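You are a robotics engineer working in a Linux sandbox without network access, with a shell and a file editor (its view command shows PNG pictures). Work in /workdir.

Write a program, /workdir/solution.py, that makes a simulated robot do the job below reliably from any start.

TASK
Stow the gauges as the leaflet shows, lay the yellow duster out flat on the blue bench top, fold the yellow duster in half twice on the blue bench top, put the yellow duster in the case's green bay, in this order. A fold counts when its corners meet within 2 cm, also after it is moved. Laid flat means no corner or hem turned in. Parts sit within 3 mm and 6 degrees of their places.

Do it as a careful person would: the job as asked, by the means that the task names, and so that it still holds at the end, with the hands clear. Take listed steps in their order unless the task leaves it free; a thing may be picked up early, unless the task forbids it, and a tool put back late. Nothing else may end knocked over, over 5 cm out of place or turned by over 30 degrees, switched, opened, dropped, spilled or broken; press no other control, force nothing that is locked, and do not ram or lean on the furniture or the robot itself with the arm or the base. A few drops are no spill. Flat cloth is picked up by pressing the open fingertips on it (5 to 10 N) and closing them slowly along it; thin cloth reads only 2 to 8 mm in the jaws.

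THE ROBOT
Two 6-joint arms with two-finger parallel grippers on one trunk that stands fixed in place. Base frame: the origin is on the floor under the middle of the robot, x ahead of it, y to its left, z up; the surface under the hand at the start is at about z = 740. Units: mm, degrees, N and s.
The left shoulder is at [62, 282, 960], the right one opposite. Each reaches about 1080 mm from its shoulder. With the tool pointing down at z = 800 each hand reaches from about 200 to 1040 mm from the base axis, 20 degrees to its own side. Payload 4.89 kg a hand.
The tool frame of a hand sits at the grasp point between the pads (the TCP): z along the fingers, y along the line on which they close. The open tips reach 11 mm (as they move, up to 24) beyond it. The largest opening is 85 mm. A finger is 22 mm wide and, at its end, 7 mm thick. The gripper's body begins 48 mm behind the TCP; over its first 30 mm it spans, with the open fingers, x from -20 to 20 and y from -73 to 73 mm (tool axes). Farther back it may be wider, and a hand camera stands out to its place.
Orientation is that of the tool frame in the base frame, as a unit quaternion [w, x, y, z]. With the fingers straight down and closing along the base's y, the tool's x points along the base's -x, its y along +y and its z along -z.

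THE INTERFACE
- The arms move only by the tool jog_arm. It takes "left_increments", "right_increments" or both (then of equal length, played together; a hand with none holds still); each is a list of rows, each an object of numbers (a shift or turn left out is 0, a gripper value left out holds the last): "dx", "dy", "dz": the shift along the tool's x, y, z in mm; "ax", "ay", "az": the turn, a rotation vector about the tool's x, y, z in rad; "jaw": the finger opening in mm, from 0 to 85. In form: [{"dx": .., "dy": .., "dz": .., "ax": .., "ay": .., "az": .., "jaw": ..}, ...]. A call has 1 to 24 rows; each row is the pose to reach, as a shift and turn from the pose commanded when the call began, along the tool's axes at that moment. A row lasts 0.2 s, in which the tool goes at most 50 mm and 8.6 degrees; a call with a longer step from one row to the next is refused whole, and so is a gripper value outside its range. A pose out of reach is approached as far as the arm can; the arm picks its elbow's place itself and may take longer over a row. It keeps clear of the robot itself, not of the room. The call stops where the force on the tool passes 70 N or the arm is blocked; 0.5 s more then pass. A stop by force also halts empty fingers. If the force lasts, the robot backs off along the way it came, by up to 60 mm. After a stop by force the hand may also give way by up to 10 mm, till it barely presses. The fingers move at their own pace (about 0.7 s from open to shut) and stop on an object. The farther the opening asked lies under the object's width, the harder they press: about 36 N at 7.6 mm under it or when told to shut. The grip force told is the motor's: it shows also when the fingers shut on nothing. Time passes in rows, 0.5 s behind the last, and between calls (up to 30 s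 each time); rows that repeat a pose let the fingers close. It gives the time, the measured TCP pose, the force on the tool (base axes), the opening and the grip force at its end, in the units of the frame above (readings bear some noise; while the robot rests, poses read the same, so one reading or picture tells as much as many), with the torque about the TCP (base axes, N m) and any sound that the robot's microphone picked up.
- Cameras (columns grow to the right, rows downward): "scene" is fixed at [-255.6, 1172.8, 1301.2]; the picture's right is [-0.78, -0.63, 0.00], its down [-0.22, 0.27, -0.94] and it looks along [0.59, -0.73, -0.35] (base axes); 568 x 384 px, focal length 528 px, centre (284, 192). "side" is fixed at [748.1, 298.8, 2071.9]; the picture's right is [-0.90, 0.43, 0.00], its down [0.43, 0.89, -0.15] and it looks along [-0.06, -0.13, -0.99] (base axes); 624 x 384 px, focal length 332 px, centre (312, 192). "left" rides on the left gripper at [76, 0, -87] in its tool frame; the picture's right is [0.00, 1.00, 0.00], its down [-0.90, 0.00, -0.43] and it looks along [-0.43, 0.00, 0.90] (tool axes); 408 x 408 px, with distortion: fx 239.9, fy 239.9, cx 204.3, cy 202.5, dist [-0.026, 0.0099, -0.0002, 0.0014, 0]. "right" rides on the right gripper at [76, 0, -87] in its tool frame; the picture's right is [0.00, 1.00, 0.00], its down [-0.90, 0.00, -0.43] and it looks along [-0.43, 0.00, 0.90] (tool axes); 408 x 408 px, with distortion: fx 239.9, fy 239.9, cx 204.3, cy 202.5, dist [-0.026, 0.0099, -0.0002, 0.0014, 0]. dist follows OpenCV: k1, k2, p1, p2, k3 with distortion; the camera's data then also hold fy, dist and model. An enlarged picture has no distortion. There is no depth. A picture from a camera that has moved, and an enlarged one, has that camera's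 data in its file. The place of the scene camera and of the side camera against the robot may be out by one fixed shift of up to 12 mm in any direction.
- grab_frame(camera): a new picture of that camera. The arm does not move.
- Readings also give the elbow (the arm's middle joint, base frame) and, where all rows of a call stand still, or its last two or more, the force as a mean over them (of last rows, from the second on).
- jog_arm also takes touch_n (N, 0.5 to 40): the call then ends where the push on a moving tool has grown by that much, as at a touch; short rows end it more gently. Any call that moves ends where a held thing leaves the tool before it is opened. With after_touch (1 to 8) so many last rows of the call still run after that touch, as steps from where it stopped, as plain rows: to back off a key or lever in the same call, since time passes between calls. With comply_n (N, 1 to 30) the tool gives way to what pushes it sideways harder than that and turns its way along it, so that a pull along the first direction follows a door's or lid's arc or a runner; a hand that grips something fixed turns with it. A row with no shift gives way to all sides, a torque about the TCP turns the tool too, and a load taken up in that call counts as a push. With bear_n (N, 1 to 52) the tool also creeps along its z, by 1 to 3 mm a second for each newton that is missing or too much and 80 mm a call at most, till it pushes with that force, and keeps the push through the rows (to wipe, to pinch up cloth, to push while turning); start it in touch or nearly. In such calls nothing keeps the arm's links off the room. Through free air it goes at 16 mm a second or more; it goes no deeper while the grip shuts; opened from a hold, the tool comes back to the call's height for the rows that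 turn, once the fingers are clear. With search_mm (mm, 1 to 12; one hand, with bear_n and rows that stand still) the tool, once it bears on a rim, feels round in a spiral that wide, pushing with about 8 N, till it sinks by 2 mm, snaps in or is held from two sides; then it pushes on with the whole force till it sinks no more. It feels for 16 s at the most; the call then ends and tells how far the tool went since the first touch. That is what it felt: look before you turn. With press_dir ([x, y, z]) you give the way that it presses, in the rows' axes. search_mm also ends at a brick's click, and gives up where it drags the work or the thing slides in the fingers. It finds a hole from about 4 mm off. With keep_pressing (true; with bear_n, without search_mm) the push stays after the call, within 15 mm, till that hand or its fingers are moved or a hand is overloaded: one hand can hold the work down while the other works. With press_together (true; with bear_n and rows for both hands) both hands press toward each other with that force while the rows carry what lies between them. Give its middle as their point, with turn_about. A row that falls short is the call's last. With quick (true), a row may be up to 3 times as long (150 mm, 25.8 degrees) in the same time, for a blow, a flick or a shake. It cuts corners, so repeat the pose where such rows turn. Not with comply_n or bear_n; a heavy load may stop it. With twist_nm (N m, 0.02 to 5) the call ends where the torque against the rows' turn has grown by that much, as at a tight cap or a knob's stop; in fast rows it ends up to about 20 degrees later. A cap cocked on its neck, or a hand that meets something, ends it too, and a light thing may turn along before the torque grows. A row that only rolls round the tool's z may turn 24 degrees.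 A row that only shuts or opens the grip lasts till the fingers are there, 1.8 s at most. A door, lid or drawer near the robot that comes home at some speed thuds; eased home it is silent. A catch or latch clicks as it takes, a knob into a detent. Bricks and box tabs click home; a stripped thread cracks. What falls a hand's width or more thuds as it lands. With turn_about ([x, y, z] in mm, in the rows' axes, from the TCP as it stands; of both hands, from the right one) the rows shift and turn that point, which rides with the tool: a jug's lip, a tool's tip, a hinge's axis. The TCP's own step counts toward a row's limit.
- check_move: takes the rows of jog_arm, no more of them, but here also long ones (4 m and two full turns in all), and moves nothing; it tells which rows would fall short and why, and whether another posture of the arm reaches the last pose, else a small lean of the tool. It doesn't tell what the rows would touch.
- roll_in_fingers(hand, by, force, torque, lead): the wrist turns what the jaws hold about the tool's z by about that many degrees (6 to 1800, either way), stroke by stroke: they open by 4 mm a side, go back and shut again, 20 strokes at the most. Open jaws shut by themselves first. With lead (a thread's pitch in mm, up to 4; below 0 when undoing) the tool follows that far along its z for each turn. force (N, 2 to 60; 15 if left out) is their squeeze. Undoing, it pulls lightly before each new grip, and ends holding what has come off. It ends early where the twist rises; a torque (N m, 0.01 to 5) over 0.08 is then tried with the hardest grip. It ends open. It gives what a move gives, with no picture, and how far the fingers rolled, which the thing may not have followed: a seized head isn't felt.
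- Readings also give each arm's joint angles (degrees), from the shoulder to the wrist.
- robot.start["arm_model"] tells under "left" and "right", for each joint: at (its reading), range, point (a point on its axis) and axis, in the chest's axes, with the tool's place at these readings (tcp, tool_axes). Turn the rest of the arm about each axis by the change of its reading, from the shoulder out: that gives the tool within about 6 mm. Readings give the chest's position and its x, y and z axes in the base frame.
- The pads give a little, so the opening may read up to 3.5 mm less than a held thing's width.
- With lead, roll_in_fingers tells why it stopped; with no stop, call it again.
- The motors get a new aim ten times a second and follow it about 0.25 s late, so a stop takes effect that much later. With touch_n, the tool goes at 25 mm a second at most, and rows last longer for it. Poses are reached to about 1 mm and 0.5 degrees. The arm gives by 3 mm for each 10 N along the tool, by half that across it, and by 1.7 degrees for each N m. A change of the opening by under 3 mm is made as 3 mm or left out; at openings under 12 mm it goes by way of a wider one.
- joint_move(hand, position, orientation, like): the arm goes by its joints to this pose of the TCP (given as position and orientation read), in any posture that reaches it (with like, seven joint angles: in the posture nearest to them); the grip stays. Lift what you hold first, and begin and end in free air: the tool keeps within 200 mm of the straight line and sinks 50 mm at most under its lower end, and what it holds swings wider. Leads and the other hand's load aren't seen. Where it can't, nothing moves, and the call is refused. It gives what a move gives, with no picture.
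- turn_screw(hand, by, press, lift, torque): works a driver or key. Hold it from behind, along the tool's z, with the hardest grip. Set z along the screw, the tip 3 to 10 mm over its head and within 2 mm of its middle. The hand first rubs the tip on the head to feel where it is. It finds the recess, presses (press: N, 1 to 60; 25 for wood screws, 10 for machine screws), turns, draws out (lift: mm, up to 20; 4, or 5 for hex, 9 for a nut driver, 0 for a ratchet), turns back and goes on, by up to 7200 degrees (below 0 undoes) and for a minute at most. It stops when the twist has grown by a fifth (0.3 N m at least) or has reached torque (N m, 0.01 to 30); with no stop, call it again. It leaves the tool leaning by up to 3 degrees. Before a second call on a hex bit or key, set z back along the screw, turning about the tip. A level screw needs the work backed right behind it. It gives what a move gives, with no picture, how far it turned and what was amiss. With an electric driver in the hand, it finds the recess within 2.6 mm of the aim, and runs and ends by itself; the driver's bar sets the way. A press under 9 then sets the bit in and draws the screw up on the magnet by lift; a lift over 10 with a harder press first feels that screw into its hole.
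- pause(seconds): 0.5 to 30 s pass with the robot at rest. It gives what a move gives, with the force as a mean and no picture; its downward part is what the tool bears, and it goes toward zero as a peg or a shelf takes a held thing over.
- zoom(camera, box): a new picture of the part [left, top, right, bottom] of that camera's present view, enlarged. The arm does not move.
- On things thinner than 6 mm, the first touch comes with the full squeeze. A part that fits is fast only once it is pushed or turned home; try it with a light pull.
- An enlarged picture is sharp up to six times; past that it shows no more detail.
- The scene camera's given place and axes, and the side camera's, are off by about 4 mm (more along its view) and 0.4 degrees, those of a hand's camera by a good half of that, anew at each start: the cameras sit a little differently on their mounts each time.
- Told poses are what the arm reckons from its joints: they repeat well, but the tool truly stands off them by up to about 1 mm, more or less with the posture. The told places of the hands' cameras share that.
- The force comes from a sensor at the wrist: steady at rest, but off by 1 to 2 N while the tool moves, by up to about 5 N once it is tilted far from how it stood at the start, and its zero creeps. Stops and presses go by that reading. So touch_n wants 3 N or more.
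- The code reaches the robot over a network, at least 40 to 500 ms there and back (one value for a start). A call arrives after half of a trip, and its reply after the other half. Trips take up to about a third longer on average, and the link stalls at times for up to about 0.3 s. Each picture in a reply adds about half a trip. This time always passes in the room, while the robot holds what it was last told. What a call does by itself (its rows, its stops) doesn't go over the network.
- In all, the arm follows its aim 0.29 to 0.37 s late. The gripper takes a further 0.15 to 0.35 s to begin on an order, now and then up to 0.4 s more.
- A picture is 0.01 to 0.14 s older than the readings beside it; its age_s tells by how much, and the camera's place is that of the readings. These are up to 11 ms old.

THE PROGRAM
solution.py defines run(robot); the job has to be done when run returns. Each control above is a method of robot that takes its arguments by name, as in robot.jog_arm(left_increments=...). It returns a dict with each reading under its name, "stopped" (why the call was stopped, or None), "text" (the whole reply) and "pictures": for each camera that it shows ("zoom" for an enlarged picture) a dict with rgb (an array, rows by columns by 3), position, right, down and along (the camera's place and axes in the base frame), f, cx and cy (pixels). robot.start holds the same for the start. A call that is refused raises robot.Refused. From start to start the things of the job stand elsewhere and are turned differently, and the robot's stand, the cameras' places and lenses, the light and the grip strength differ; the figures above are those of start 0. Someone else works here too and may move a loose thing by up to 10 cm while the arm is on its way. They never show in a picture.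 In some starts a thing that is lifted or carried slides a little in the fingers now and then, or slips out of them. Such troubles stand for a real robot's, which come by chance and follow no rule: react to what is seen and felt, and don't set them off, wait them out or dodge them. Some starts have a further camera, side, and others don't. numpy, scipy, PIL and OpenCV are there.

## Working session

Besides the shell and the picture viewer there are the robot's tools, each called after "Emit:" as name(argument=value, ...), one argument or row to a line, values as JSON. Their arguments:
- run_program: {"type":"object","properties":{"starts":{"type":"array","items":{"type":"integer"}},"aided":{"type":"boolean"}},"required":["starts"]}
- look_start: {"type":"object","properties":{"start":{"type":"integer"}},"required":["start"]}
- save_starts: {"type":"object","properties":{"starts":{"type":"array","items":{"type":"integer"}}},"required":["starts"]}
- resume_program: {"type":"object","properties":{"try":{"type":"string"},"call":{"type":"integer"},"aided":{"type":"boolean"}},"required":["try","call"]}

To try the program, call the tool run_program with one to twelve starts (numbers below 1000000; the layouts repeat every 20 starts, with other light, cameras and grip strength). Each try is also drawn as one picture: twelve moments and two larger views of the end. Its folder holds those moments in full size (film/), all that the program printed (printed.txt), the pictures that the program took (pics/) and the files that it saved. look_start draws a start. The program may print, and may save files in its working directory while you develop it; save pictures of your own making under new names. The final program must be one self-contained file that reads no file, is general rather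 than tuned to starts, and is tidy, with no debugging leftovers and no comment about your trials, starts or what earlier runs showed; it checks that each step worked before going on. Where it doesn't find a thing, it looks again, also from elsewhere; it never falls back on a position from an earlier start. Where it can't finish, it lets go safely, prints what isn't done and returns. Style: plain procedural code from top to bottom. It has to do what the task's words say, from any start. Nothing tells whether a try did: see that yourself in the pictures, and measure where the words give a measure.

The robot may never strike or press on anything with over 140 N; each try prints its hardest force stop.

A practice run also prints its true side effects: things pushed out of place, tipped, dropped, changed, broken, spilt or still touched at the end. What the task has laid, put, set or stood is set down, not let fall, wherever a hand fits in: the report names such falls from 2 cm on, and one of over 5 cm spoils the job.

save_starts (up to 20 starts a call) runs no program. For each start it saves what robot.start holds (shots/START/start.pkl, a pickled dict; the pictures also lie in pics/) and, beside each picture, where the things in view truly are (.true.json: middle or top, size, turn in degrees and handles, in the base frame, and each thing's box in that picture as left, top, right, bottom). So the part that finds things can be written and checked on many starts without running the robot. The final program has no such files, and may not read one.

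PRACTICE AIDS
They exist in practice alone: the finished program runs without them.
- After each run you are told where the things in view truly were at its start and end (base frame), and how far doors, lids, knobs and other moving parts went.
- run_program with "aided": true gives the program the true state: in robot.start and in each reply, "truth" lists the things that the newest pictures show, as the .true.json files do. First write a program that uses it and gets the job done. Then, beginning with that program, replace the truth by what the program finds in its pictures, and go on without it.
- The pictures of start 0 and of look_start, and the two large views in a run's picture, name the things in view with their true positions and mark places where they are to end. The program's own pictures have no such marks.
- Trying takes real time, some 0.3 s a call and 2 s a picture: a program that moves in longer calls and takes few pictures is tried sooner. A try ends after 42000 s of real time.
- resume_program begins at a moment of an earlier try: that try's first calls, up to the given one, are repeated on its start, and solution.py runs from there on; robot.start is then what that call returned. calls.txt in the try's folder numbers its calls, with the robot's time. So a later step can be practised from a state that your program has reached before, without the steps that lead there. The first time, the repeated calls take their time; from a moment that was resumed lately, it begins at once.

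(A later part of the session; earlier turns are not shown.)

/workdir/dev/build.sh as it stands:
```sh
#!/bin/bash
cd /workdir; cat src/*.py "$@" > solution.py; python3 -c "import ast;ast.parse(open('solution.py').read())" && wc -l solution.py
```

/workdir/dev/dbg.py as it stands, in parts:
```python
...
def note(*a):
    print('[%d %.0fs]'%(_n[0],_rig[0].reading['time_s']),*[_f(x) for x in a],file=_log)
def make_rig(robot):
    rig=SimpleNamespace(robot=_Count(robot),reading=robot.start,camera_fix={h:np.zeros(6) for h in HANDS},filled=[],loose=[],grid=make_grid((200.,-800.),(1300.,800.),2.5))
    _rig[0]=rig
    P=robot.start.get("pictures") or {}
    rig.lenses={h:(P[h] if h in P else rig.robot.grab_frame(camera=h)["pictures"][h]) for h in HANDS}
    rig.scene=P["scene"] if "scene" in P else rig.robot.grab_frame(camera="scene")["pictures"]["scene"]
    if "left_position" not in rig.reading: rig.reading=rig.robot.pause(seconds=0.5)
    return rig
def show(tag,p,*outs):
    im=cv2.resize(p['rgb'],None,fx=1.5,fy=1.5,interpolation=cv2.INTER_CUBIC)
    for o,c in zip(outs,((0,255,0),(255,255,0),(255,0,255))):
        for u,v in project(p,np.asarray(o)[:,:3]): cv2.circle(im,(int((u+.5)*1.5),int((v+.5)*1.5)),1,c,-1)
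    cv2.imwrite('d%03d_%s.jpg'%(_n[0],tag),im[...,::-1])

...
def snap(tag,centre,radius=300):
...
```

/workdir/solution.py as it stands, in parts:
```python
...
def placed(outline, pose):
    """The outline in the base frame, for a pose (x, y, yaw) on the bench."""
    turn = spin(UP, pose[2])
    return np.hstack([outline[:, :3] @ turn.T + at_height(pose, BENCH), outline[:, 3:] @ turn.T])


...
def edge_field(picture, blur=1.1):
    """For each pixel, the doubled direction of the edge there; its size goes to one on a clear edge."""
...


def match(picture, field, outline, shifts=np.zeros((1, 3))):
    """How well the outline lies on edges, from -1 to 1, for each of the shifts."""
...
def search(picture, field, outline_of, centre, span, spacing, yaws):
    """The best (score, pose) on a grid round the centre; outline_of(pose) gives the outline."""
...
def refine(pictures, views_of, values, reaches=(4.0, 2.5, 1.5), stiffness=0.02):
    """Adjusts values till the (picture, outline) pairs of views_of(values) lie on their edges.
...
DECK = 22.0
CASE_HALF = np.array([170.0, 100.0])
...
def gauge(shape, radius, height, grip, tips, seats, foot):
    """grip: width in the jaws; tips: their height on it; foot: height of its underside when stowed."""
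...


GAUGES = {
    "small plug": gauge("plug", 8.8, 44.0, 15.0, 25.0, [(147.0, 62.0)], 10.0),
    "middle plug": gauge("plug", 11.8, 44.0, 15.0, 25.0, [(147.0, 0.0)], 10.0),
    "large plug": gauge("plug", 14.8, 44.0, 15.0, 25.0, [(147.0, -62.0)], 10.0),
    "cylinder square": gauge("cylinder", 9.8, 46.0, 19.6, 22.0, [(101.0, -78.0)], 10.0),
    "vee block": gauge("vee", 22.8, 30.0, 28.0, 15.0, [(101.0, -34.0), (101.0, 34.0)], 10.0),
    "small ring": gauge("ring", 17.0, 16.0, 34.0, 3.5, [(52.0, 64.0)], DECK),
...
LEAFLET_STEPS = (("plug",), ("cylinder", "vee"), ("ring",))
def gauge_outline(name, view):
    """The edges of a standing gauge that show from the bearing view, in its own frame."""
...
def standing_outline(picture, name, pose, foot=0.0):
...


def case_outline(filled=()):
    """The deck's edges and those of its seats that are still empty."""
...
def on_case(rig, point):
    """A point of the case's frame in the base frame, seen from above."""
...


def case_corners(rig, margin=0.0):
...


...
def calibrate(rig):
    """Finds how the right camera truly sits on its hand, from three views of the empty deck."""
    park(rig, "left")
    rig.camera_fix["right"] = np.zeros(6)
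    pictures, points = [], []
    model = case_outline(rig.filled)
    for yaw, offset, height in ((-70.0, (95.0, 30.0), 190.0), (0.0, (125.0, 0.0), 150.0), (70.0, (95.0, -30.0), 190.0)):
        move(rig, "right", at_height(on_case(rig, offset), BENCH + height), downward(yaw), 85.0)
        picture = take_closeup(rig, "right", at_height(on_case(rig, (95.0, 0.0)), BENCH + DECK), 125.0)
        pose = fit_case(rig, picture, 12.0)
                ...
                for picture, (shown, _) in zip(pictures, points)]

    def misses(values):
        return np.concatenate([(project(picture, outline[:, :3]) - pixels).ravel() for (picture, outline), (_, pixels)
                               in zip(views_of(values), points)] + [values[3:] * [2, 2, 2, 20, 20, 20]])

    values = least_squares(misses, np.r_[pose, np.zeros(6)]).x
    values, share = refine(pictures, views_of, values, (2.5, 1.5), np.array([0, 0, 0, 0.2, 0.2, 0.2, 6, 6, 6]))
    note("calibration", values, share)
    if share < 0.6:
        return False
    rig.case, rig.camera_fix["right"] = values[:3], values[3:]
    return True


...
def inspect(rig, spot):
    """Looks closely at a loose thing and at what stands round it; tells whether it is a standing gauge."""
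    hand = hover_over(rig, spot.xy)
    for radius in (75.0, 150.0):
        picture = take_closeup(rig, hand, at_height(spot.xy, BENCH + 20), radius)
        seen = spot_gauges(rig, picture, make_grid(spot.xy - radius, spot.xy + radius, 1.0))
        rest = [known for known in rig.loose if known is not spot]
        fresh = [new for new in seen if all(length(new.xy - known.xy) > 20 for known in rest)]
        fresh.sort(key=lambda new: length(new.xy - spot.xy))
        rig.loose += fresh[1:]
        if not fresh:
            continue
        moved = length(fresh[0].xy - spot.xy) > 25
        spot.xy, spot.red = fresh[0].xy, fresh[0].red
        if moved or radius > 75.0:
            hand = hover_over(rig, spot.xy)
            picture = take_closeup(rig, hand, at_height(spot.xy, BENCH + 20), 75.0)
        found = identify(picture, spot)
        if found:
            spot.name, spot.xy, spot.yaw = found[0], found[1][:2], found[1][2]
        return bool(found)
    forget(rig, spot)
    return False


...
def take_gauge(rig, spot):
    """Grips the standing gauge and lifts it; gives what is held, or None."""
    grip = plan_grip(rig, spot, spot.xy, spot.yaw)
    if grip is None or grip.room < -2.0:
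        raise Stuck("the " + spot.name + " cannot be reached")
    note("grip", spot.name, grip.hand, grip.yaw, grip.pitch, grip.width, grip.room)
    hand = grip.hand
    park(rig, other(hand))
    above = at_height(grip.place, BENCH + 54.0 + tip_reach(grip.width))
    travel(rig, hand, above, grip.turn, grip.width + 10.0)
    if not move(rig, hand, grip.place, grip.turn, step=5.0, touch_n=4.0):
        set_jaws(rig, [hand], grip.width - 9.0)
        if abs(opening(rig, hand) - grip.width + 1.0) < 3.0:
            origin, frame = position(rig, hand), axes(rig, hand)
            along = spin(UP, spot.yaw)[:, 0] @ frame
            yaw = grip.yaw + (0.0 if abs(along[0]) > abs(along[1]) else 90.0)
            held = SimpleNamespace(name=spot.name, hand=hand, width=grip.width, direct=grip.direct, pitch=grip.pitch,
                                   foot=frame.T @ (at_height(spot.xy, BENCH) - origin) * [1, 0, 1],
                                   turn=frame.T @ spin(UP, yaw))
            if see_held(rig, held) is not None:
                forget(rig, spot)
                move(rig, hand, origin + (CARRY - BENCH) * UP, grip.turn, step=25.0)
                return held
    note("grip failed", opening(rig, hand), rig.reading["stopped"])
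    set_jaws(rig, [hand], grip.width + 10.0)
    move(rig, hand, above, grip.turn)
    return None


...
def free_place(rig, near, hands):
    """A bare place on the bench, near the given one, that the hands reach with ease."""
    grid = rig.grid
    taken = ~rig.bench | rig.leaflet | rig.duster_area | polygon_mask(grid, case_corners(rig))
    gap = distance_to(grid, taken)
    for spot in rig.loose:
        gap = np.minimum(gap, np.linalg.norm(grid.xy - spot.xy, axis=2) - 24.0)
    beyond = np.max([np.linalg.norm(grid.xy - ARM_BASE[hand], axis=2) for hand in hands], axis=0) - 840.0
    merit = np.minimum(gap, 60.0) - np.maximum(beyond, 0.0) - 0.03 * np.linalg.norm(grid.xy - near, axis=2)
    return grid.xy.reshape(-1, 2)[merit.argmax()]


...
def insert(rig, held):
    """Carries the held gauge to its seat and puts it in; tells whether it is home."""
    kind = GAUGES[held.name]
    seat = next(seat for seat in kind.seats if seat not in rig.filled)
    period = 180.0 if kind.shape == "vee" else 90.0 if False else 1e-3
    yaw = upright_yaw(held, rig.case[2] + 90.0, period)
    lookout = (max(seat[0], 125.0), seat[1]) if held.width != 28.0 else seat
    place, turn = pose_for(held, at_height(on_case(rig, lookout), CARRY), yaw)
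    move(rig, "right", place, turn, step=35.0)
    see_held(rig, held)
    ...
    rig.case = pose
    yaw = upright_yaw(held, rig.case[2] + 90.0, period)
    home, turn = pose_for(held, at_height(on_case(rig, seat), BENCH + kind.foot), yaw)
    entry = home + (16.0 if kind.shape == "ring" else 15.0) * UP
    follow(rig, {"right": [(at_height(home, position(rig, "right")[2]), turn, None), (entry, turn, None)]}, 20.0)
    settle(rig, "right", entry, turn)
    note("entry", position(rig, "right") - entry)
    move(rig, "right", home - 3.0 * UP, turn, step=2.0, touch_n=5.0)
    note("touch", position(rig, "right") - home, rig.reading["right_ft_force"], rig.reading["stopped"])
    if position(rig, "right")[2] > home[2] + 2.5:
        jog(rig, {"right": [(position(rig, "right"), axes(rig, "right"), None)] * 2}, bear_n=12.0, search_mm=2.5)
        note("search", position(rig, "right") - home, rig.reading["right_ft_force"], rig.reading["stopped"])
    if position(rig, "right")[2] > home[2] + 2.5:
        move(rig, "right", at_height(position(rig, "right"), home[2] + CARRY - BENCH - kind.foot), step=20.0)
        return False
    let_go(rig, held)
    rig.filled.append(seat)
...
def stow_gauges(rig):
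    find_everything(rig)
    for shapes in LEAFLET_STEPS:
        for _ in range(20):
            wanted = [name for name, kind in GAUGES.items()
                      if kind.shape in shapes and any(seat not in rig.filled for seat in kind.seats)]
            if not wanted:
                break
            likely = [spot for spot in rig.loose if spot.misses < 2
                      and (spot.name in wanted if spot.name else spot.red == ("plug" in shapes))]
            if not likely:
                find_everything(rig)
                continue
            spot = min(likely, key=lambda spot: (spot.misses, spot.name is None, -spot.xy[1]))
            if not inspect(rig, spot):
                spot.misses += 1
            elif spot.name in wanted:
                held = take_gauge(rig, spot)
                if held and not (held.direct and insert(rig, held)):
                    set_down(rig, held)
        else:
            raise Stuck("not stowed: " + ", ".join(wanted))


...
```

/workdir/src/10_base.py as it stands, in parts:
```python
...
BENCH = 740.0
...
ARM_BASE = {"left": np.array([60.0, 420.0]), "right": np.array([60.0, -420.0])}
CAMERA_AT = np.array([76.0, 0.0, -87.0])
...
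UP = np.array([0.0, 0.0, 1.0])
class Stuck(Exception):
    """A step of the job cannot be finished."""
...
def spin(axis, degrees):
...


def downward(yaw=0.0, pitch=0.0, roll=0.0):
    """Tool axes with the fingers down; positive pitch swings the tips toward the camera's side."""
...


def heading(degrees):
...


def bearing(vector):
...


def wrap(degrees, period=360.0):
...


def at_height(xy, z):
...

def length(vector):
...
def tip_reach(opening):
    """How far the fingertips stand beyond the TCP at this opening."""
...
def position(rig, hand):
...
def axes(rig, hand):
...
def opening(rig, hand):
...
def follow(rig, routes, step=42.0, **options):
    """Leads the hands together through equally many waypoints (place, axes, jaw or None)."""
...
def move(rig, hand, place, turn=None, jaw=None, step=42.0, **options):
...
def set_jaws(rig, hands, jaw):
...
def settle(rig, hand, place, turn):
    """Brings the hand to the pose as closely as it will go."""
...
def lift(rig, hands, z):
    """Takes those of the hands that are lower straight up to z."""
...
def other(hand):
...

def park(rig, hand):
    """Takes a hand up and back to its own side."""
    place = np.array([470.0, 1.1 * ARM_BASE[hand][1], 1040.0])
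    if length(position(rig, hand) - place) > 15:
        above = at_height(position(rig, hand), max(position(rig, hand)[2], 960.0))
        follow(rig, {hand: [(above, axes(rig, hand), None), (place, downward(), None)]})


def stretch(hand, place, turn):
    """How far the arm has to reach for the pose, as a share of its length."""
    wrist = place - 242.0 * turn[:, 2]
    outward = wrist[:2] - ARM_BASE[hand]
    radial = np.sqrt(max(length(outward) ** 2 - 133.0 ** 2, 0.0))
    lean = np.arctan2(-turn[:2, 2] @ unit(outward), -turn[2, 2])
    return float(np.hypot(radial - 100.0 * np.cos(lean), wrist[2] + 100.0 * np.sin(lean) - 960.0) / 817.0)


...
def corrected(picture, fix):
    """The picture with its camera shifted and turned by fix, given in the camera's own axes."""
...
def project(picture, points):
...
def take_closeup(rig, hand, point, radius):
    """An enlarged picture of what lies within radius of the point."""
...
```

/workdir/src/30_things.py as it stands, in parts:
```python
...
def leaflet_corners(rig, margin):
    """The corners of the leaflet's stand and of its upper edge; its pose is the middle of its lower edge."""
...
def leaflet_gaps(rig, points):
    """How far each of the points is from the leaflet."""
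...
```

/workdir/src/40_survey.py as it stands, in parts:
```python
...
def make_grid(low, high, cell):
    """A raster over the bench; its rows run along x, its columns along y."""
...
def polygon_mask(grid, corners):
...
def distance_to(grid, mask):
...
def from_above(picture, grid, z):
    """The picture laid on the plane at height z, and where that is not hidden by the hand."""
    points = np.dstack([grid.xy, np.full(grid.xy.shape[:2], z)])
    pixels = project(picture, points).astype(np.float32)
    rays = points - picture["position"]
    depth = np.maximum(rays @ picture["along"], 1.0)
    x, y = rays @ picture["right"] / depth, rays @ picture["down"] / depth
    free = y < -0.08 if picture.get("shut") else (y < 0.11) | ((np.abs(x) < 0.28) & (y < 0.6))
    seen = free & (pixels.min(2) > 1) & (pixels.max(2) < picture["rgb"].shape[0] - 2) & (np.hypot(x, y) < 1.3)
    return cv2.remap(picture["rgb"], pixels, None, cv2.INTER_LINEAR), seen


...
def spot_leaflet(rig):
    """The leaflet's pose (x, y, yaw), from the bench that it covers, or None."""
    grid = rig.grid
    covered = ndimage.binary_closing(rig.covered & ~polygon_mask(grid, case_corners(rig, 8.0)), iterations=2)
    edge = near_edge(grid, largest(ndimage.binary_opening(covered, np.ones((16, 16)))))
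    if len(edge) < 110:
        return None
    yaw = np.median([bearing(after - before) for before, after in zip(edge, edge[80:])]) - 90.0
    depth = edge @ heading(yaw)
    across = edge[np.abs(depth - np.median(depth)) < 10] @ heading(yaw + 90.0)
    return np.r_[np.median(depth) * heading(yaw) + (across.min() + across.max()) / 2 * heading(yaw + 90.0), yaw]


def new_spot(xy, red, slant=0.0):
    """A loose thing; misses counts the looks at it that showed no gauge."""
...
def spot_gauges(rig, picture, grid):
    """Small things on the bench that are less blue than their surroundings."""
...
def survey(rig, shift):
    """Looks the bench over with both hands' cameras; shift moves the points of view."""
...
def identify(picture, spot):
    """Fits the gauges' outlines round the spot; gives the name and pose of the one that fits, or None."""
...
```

```bash
cd /workdir && sed -i 's/    return np.r_\[np.median(depth) \* heading(yaw) + (across.min() + across.max()) \/ 2 \* heading(yaw + 90.0), yaw\]/    middle = (across.min() + across.max()) \/ 2\n    return np.r_[(np.median(depth) - 4.0) * heading(yaw) + middle * heading(yaw + 90.0), yaw]/' src/40_survey.py && cat > src/45_room.py <<'E'
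# ---------------------------------------------------------------- keeping clear

def hand_hull(jaw):
    """Points on the outside of the hand at this opening, in the tool's frame."""
    sections = ((0, 11, 0), (0, 11, 7), (25, 11, 11), (36, 14, 22), (50, 18, 36), (75, 20, 45))
    points = [(x * wide, side * (jaw / 2 + out), tip_reach(jaw) - back)
              for back, wide, out in sections for x in (-1, 0, 1) for side in (-1, 1)]
    return np.array(points + [(x, y, -95.0) for x in (-45, 100) for y in (-45, 45)] + [(-45, 0, -200.0)], float)


def room_round(rig, points, apart_from):
    """The least gap between the points and whatever stands as high as they are."""
    xy, height = points[:, :2], points[:, 2] - BENCH
    local = np.abs((xy - rig.case[:2]) @ spin(UP, rig.case[2])[:2, :2]) - CASE_HALF
    gaps = [np.where(height < 34, np.hypot(*np.maximum(local, 0).T) + np.minimum(local.max(1), 0), 99.0),
            leaflet_gaps(rig, points)]
    for spot in rig.loose:
        if spot is not apart_from:
            radius, top = (GAUGES[spot.name].radius, GAUGES[spot.name].height) if spot.name else \
                (17.0 if spot.red else 24.0, 46.0)
            gaps.append(np.where(height < top + 4, np.hypot(*(xy - spot.xy).T) - radius, 99.0))
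    return float(np.min(gaps))


def round_the_leaflet(rig, start, end, jaw):
    """Places to pass on the way between two poses, so that the hand and its load keep off the leaflet."""
    hull = np.vstack([hand_hull(jaw), [(x, y, 50.0) for x in (-20, 20) for y in (-20, 20)]])
    shares = np.linspace(0.0, 1.0, 21)[:, None, None]
    way = (1 - shares) * (start[0] + hull @ start[1].T) + shares * (end[0] + hull @ end[1].T)
    gaps = leaflet_gaps(rig, way).min(1)
    if gaps.min() > min(20.0, gaps[0], gaps[-1]) - 1.0:
        return []
    ahead = at_height(heading(rig.leaflet[2]), 0.0)
    return [place - max((place[:2] - rig.leaflet[:2]) @ ahead[:2] + 55.0, 0.0) * ahead for place in (start[0], end[0])]


def travel(rig, hand, place, turn, jaw=None, step=42.0):
    """Goes to the pose by way of the higher of its height and the present one; tells what stopped it."""
    here, frame = position(rig, hand), axes(rig, hand)
    level = max(place[2], min(here[2], place[2] + 60.0))
    start, end = at_height(here, max(here[2], level)), at_height(place, level)
    passes = round_the_leaflet(rig, (start, frame), (end, turn), max(opening(rig, hand), jaw or 0.0))
    route = [(start, frame, None)] if start[2] > here[2] + 10 else []
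    route += [(point, lie, jaw) for point, lie in zip(passes, (frame, turn))]
    route += [(end, turn, jaw)] if level > place[2] + 10 else []
    return follow(rig, {hand: route + [(place, turn, jaw)]}, step)


def go_to(rig, hand, place, turn, jaw=None):
    """Like travel, with the other hand out of the way, for a way that has to be free."""
    park(rig, other(hand))
    stopped = travel(rig, hand, place, turn, jaw)
    if stopped:
        raise Stuck("an arm did not get through: " + stopped)


def park(rig, hand):
    """Takes a hand up and back to its own side."""
    place = np.array([470.0, 1.1 * ARM_BASE[hand][1], 1040.0])
    if length(position(rig, hand) - place) > 15:
        lift(rig, [hand], 900.0)
        travel(rig, hand, place, downward())


E
python3 - <<'E'
p='/workdir/src/10_base.py'; s=open(p).read()
a=s.index('def park('); b=s.index('def stretch(')
s=s[:a]+s[b:]
open(p,'w').write(s)
E
cat > src/50_gauges.py <<'E'
# ---------------------------------------------------------------- stowing the gauges

CARRY = 68.0


def unhidden(rig, picture, model, pose, below_tcp):
    """The part of the case's outline that shows in the picture in front of the right hand and what it holds."""
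    frame, origin = axes(rig, "right"), position(rig, "right")
    outline = placed(model, pose)[:, :3]
    eye, points = frame.T @ (picture["position"] - origin), (outline - origin) @ frame
    crossing = eye + (points - eye) * (below_tcp - eye[2]) / (points[:, 2:] - eye[2])
    pixels = project(picture, outline)
    return model[(crossing[:, 0] > 26) & (pixels.min(1) > 6) & (pixels.max(1) < picture["rgb"].shape[0] - 7)]


def fit_case(rig, picture, span, least, below_tcp=0.0):
    """The case's pose in the picture, looked for within span of where it was; None if less than least fits."""
    shown = unhidden(rig, picture, case_outline(rig.filled), rig.case, below_tcp)
    if len(shown) < 50:
        return None
    _, pose = search(picture, edge_field(picture, 1.3), lambda pose: placed(shown, pose), rig.case, span, 1.0,
                     rig.case[2] + np.arange(-0.4, 0.41, 0.1) * span)
    pose, share = refine([picture], lambda pose: [(picture, placed(shown, pose))], pose)
    if share < 0.8 and least > 0.5: show("case", picture, placed(shown, pose))  # DEBUG
    note("case", pose, share, len(shown))
    return pose if share > least else None


def calibrate(rig):
    """Finds how the right camera truly sits on its hand, from three views of the empty deck."""
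    pictures, outlines, pixels = [], [], []
    for yaw, offset, height in ((-70.0, (95.0, 30.0), 190.0), (0.0, (125.0, 0.0), 150.0), (70.0, (95.0, -30.0), 190.0)):
        go_to(rig, "right", at_height(on_case(rig, offset), BENCH + height), downward(yaw), 85.0)
        picture = take_closeup(rig, "right", at_height(on_case(rig, (95.0, 0.0)), BENCH + DECK), 125.0)
        pose = fit_case(rig, picture, 12.0, 0.3)
        if pose is None:
            return False
        pictures.append(picture)
        outlines.append(unhidden(rig, picture, case_outline(), pose, 0.0))
        pixels.append(project(picture, placed(outlines[-1], pose)[:, :3]))

    def views_of(values):
        return [(corrected(picture, values[3:]), placed(outline, values[:3]))
                for picture, outline in zip(pictures, outlines)]

    def misses(values):
        return np.concatenate([(project(picture, outline[:, :3]) - seen).ravel() for (picture, outline), seen
                               in zip(views_of(values), pixels)] + [values[3:] * [2, 2, 2, 20, 20, 20]])

    values = least_squares(misses, np.r_[pose, np.zeros(6)]).x
    values, share = refine(pictures, views_of, values, (3.5, 2.5, 1.5), np.array([0, 0, 0, 0.2, 0.2, 0.2, 6, 6, 6]))
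    note("calibration", values, share)
    if share < 0.75:
        return False
    rig.case, rig.camera_fix["right"] = values[:3], values[3:]
    return True


def find_everything(rig):
    for _ in range(4):
        shift = (0.0, 45.0, -45.0)[rig.surveys % 3]
        rig.surveys += 1
        if survey(rig, shift) and (rig.camera_fix["right"].any() or calibrate(rig)):
            note("survey", rig.front, rig.case, rig.leaflet, len(rig.loose))
            return
    raise Stuck("the case and its leaflet were not found")


def plan_grip(rig, spot):
    """The roomiest way to take a standing gauge; the right hand, upright, where it can."""
    kind = GAUGES[spot.name]
    if kind.shape == "vee":
        ways = [(wrap(spot.yaw + turn, 180.0), width) for turn, width in ((0.0, 28.0), (90.0, 36.0))]
    else:
        ways = [(turn, kind.grip) for turn in np.arange(-90.0, 91.0, 15.0)]
    grips = []
    for hand in HANDS:
        for pitch in (0.0, -12.0, -24.0):
            for yaw, width in ways:
                turn = downward(yaw, pitch)
                tips = BENCH + kind.tips + 11.0 * np.sin(np.radians(-pitch))
                place = at_height(spot.xy, tips) - turn[:, 2] * tip_reach(width)
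                room = room_round(rig, place + hand_hull(width + 10.0) @ turn.T, spot)
                direct = hand == "right" and pitch == 0.0
                merit = 3 * min(room, 4.0) + min(room, 12.0) + 14 * direct + pitch / 8 - abs(yaw) / 45 - 3 * (width > kind.grip)
                if stretch(hand, place + CARRY * UP, turn) < 0.965 and room > -3.0:
                    grips.append(SimpleNamespace(name=spot.name, hand=hand, place=place, turn=turn, width=width,
                                                 direct=direct, pitch=pitch, yaw=yaw, merit=merit))
    return max(grips, key=lambda grip: grip.merit, default=None)


def hover_over(rig, xy):
    """Brings a hand's camera as nearly over this point as it goes; gives that hand."""
    options = [(length((back, side)) + 90.0 * (hand == "left"), hand, at_height(xy + (-back, side), BENCH + 140.0))
               for hand in HANDS for back in np.arange(0.0, 301.0, 15.0) for side in (0.0, -30.0, 30.0)]
    for _, hand, place in sorted(options, key=lambda option: option[0]):
        if stretch(hand, place, downward()) < 0.965 and leaflet_gaps(rig, place + hand_hull(85.0) @ downward().T).min() > 18:
            go_to(rig, hand, place, downward(), 85.0)
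            return hand
    return None


def forget(rig, spot):
    rig.loose = [known for known in rig.loose if known is not spot]


def inspect(rig, spot):
    """Looks closely at a loose thing and at what stands round it; tells whether it is a standing gauge."""
    hand = hover_over(rig, spot.xy)
    for radius in (75.0, 150.0) if hand else ():
        picture = take_closeup(rig, hand, at_height(spot.xy, BENCH + 20), radius)
        seen = spot_gauges(rig, picture, make_grid(spot.xy - radius, spot.xy + radius, 1.0))
        rest = [known for known in rig.loose if known is not spot]
        fresh = [new for new in seen if all(length(new.xy - known.xy) > 20 for known in rest)]
        fresh.sort(key=lambda new: length(new.xy - spot.xy))
        rig.loose += fresh[1:]
        if not fresh:
            continue
        moved = length(fresh[0].xy - spot.xy) > 25
        spot.xy, spot.red = fresh[0].xy, fresh[0].red
        if moved or radius > 75.0:
            hand = hover_over(rig, spot.xy) or hand
            picture = take_closeup(rig, hand, at_height(spot.xy, BENCH + 20), 75.0)
        found = identify(picture, spot)
        if found:
            spot.name, spot.xy, spot.yaw = found[0], found[1][:2], found[1][2]
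        return bool(found)
    note("nothing at", spot.xy)
    forget(rig, spot)
    return False


def in_grip(rig, held):
    return abs(opening(rig, held.hand) - held.width + 0.5) < 2.5


def see_held(rig, held, may_slide):
    """Measures how the gauge sits in the fingers; tells whether it shows there."""
    kind, hand = GAUGES[held.name], held.hand
    origin, frame = position(rig, hand), axes(rig, hand)
    picture = take_closeup(rig, hand, origin + frame @ (held.foot + held.lie[:, 2] * (kind.height - 8.0)), 42.0)
    model = gauge_outline(held.name, bearing(held.lie.T @ (CAMERA_AT - held.foot)))
    model = np.hstack([model[:, :3] @ held.lie.T + held.foot, model[:, 3:] @ held.lie.T])
    model = model[(np.abs(model[:, 1]) < held.width / 2 - 1.2) | (model[:, 0] > 16)]
    pivot = np.array([0.0, 0.0, 12.0])

    def shifted(values):
        tilt = spin([0, 1, 0], values[3])
        return np.hstack([((model[:, :3] - pivot) @ tilt.T + pivot + values[:3]) @ frame.T + origin,
                          model[:, 3:] @ tilt.T @ frame.T])

    def fitted(depths, stiffness):
        shifts = np.stack(np.meshgrid(np.arange(-8.0, 8.1, 0.4), np.arange(-3.0, 3.1, 0.5), depths), -1).reshape(-1, 3)
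        start = np.r_[shifts[match(picture, field, shifted(np.zeros(4)), shifts @ frame.T).argmax()], 0.0]
        values, _ = refine([picture], lambda values: [(picture, shifted(values))], start, (6.0, 4.0, 2.5),
                           np.array([0.02, 0.02, stiffness, stiffness]))
        return values, match(picture, field, shifted(values))[0]

    field = edge_field(picture, 2.0)
    values, score = fitted(0.0, 50.0)
    if may_slide and (abs(values[0]) > 1.8 or score < 0.7):
        note("  rigid", values, score)
        values, score = fitted(np.arange(0.0, 12.1, 1.0), 0.02)
        show("held", picture, shifted(values))
    note("held", held.name, "w", opening(rig, hand), values, score)
    tilt = spin([0, 1, 0], values[3])
    held.foot, held.lie = tilt @ (held.foot - pivot) + pivot + values[:3], tilt @ held.lie
    return score > 0.5


def take_gauge(rig, spot):
    """Grips the standing gauge and lifts it; gives what is held, or None."""
    held = plan_grip(rig, spot)
    if held is None:
        return None
    note("grip", spot.name, held.hand, held.yaw, held.pitch, held.width, held.merit)
    hand = held.hand
    above = at_height(held.place, BENCH + 54.0 + tip_reach(held.width))
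    go_to(rig, hand, above, held.turn, held.width + 10.0)
    if not move(rig, hand, held.place, held.turn, step=5.0, touch_n=4.0):
        set_jaws(rig, [hand], held.width - 9.0)
        origin, frame = position(rig, hand), axes(rig, hand)
        held.foot = frame.T @ (at_height(spot.xy, BENCH) - origin) * [1, 0, 1]
        held.lie = frame.T @ spin(UP, held.yaw + 90.0 * (held.width > GAUGES[held.name].grip))
        if in_grip(rig, held) and see_held(rig, held, False):
            forget(rig, spot)
            move(rig, hand, origin + CARRY * UP, held.turn, step=25.0)
            note("lifted", position(rig, hand) - origin, opening(rig, hand), rig.reading["stopped"]) if rig.reading["stopped"] else 0  # DEBUG
            return held
    note("GRIP FAILED", opening(rig, hand), position(rig, hand) - held.place, rig.reading["stopped"])
    set_jaws(rig, [hand], held.width + 10.0)
    move(rig, hand, above, held.turn)
    return None


def pose_for(held, foot, wanted=None):
    """The tool's pose that stands the held gauge upright on this point; a vee block lies along the wanted bearing."""
    yaw = bearing((downward(0.0, held.pitch) @ held.lie)[:, 0])
    if wanted is not None and GAUGES[held.name].shape == "vee":
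        yaw += wrap(wanted - yaw, 180.0)
    turn = spin(UP, yaw) @ held.lie.T
    return foot - turn @ held.foot, turn


def let_go(rig, held):
    set_jaws(rig, [held.hand], held.width + 7.0)
    move(rig, held.hand, at_height(position(rig, held.hand), BENCH + 100.0), step=25.0)


def free_place(rig, near, hands):
    """A bare place on the bench, near the given one, that the hands reach with ease."""
    grid = rig.grid
    gap = distance_to(grid, ~rig.bench | rig.duster_area | polygon_mask(grid, case_corners(rig))
                      | polygon_mask(grid, leaflet_corners(rig, 0.0)[:, :2]))
    for spot in rig.loose:
        gap = np.minimum(gap, np.linalg.norm(grid.xy - spot.xy, axis=2) - 24.0)
    beyond = np.max([np.linalg.norm(grid.xy - ARM_BASE[hand], axis=2) for hand in hands], axis=0) - 850.0
    merit = np.minimum(gap, 70.0) - np.maximum(beyond, 0.0) - 0.03 * np.linalg.norm(grid.xy - near, axis=2)
    return grid.xy.reshape(-1, 2)[merit.argmax()]


def set_down(rig, held):
    """Stands the held gauge on a free place that the right hand reaches; notes where it is if it fell on the way."""
    hand = held.hand
    if in_grip(rig, held):
        place, turn = pose_for(held, at_height(free_place(rig, position(rig, hand)[:2], {hand, "right"}), BENCH))
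        if not travel(rig, hand, place + CARRY * UP, turn, step=35.0) and not move(rig, hand, place + 20.0 * UP, turn):
            move(rig, hand, place - 10.0 * UP, turn, step=2.5, touch_n=4.0)
    note("set down" if in_grip(rig, held) else "LOST", held.name, position(rig, hand), opening(rig, hand), rig.reading["stopped"])
    if not in_grip(rig, held): snap("lost", position(rig, hand), 130)  # DEBUG
    rig.loose.append(new_spot(position(rig, hand) + axes(rig, hand) @ held.foot, GAUGES[held.name].shape == "plug"))
    rig.loose[-1].name = held.name
    let_go(rig, held)


def sight_seat(rig, held, seat):
    """Holds the gauge over the deck and measures both; tells whether it did."""
    for span in (4.0, 12.0):
        lookout = seat if held.width == GAUGES["vee block"].grip else (max(seat[0], 125.0), seat[1])
        place, turn = pose_for(held, at_height(on_case(rig, lookout), BENCH + CARRY), rig.case[2] + 90.0)
        if travel(rig, "right", place, turn, step=35.0) or not in_grip(rig, held) or not see_held(rig, held, True):
            return False
        picture = take_closeup(rig, "right", at_height(place + 60.0 * turn[:, 0], BENCH + DECK), 95.0)
        pose = fit_case(rig, picture, span, 0.7, held.foot[2])
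        if pose is not None:
            rig.case = pose
            return True
        if span < 12.0:
            find_everything(rig)
    return False


def insert(rig, held):
    """Carries the held gauge to its seat and puts it in; tells whether it is home."""
    kind = GAUGES[held.name]
    seat = next(seat for seat in kind.seats if seat not in rig.filled)
    for _ in range(2):
        if not in_grip(rig, held) or not sight_seat(rig, held, seat):
            break
        home, turn = pose_for(held, at_height(on_case(rig, seat), BENCH + kind.foot), rig.case[2] + 90.0)
        entry = home + 16.0 * UP
        if follow(rig, {"right": [(at_height(home, position(rig, "right")[2]), turn, None), (entry, turn, None)]}, 20.0):
            continue
        settle(rig, "right", entry, turn)
        move(rig, "right", home - 3.0 * UP, turn, step=1.6, touch_n=16.0)
        note("push", position(rig, "right") - home, rig.reading["right_ft_force"], rig.reading["stopped"] and "stop")
        if position(rig, "right")[2] < home[2] + 2.5 and in_grip(rig, held):
            let_go(rig, held)
            rig.filled.append(seat)
            return True
        move(rig, "right", position(rig, "right") + 8.0 * UP, step=4.0)
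    return False


def check_seats(rig):
    """Looks at the deck, and strikes the seats that show no gauge off the list of the filled ones."""
    go_to(rig, "right", at_height(on_case(rig, (140.0, 0.0)), BENCH + 165.0), downward(), 85.0)
    picture = take_closeup(rig, "right", at_height(on_case(rig, (100.0, 0.0)), BENCH + DECK), 115.0)
    field = edge_field(picture, 1.3)
    outlines = []  # DEBUG
    for name, kind in GAUGES.items():
        for seat in kind.seats:

            def outline_of(pose):
                outline = standing_outline(picture, name, pose, kind.foot)
                return outline[outline[:, 2] > BENCH + DECK + 1.0]

            score, pose = search(picture, field, outline_of, on_case(rig, seat), 3.0, 0.5, [rig.case[2] + 90.0])
            note("seat", name, score, pose[:2] - on_case(rig, seat))
            outlines.append(outline_of(pose))  # DEBUG
            if score < 0.35 and seat in rig.filled:
                rig.filled.remove(seat)
    show("seats", picture, np.vstack(outlines))


def unstowed(rig, shapes):
    return [name for name, kind in GAUGES.items()
            if kind.shape in shapes and any(seat not in rig.filled for seat in kind.seats)]


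def stow_step(rig, shapes):
    """Stows the gauges of one of the leaflet's steps."""
    surveys = rig.surveys
    for _ in range(40):
        wanted = unstowed(rig, shapes)
        if not wanted or rig.surveys > surveys + 4:
            break
        likely = [spot for spot in rig.loose if spot.misses < 2
                  and (spot.name in wanted if spot.name else spot.red == ("plug" in shapes))]
        if not likely:
            find_everything(rig)
            continue
        spot = min(likely, key=lambda spot: (spot.misses, spot.name is None, spot.xy[1] * (1 if "ring" in shapes else -1)))
        if not inspect(rig, spot):
            spot.misses += 1
        elif spot.name in wanted:
            held = take_gauge(rig, spot)
            if held is None:
                spot.misses += 1
            elif not (held.direct and insert(rig, held)):
                set_down(rig, held)


def stow_gauges(rig):
    for _ in range(2):
        for shapes in LEAFLET_STEPS:
            stow_step(rig, shapes)
        check_seats(rig)
        missing = [name for shapes in LEAFLET_STEPS for name in unstowed(rig, shapes)]
        if not missing:
            return
    raise Stuck("not stowed: " + ", ".join(missing))


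E
sed -i 's/filled=\[\],loose=\[\],/filled=[],loose=[],surveys=0,/' dev/dbg.py
cat > dev/r_g.py <<'E'
def run(robot):
    rig=make_rig(robot)
    try:
        find_everything(rig)
        stow_gauges(rig)
    except Stuck as e: print('STUCK',e)
    park(rig,'right'); park(rig,'left')
E
dev/build.sh dev/dbg.py dev/r_g.py; python3 -m pyflakes solution.py 2>&1 | head
```

```text
1452 solution.py
python3.13: No module named pyflakes
```

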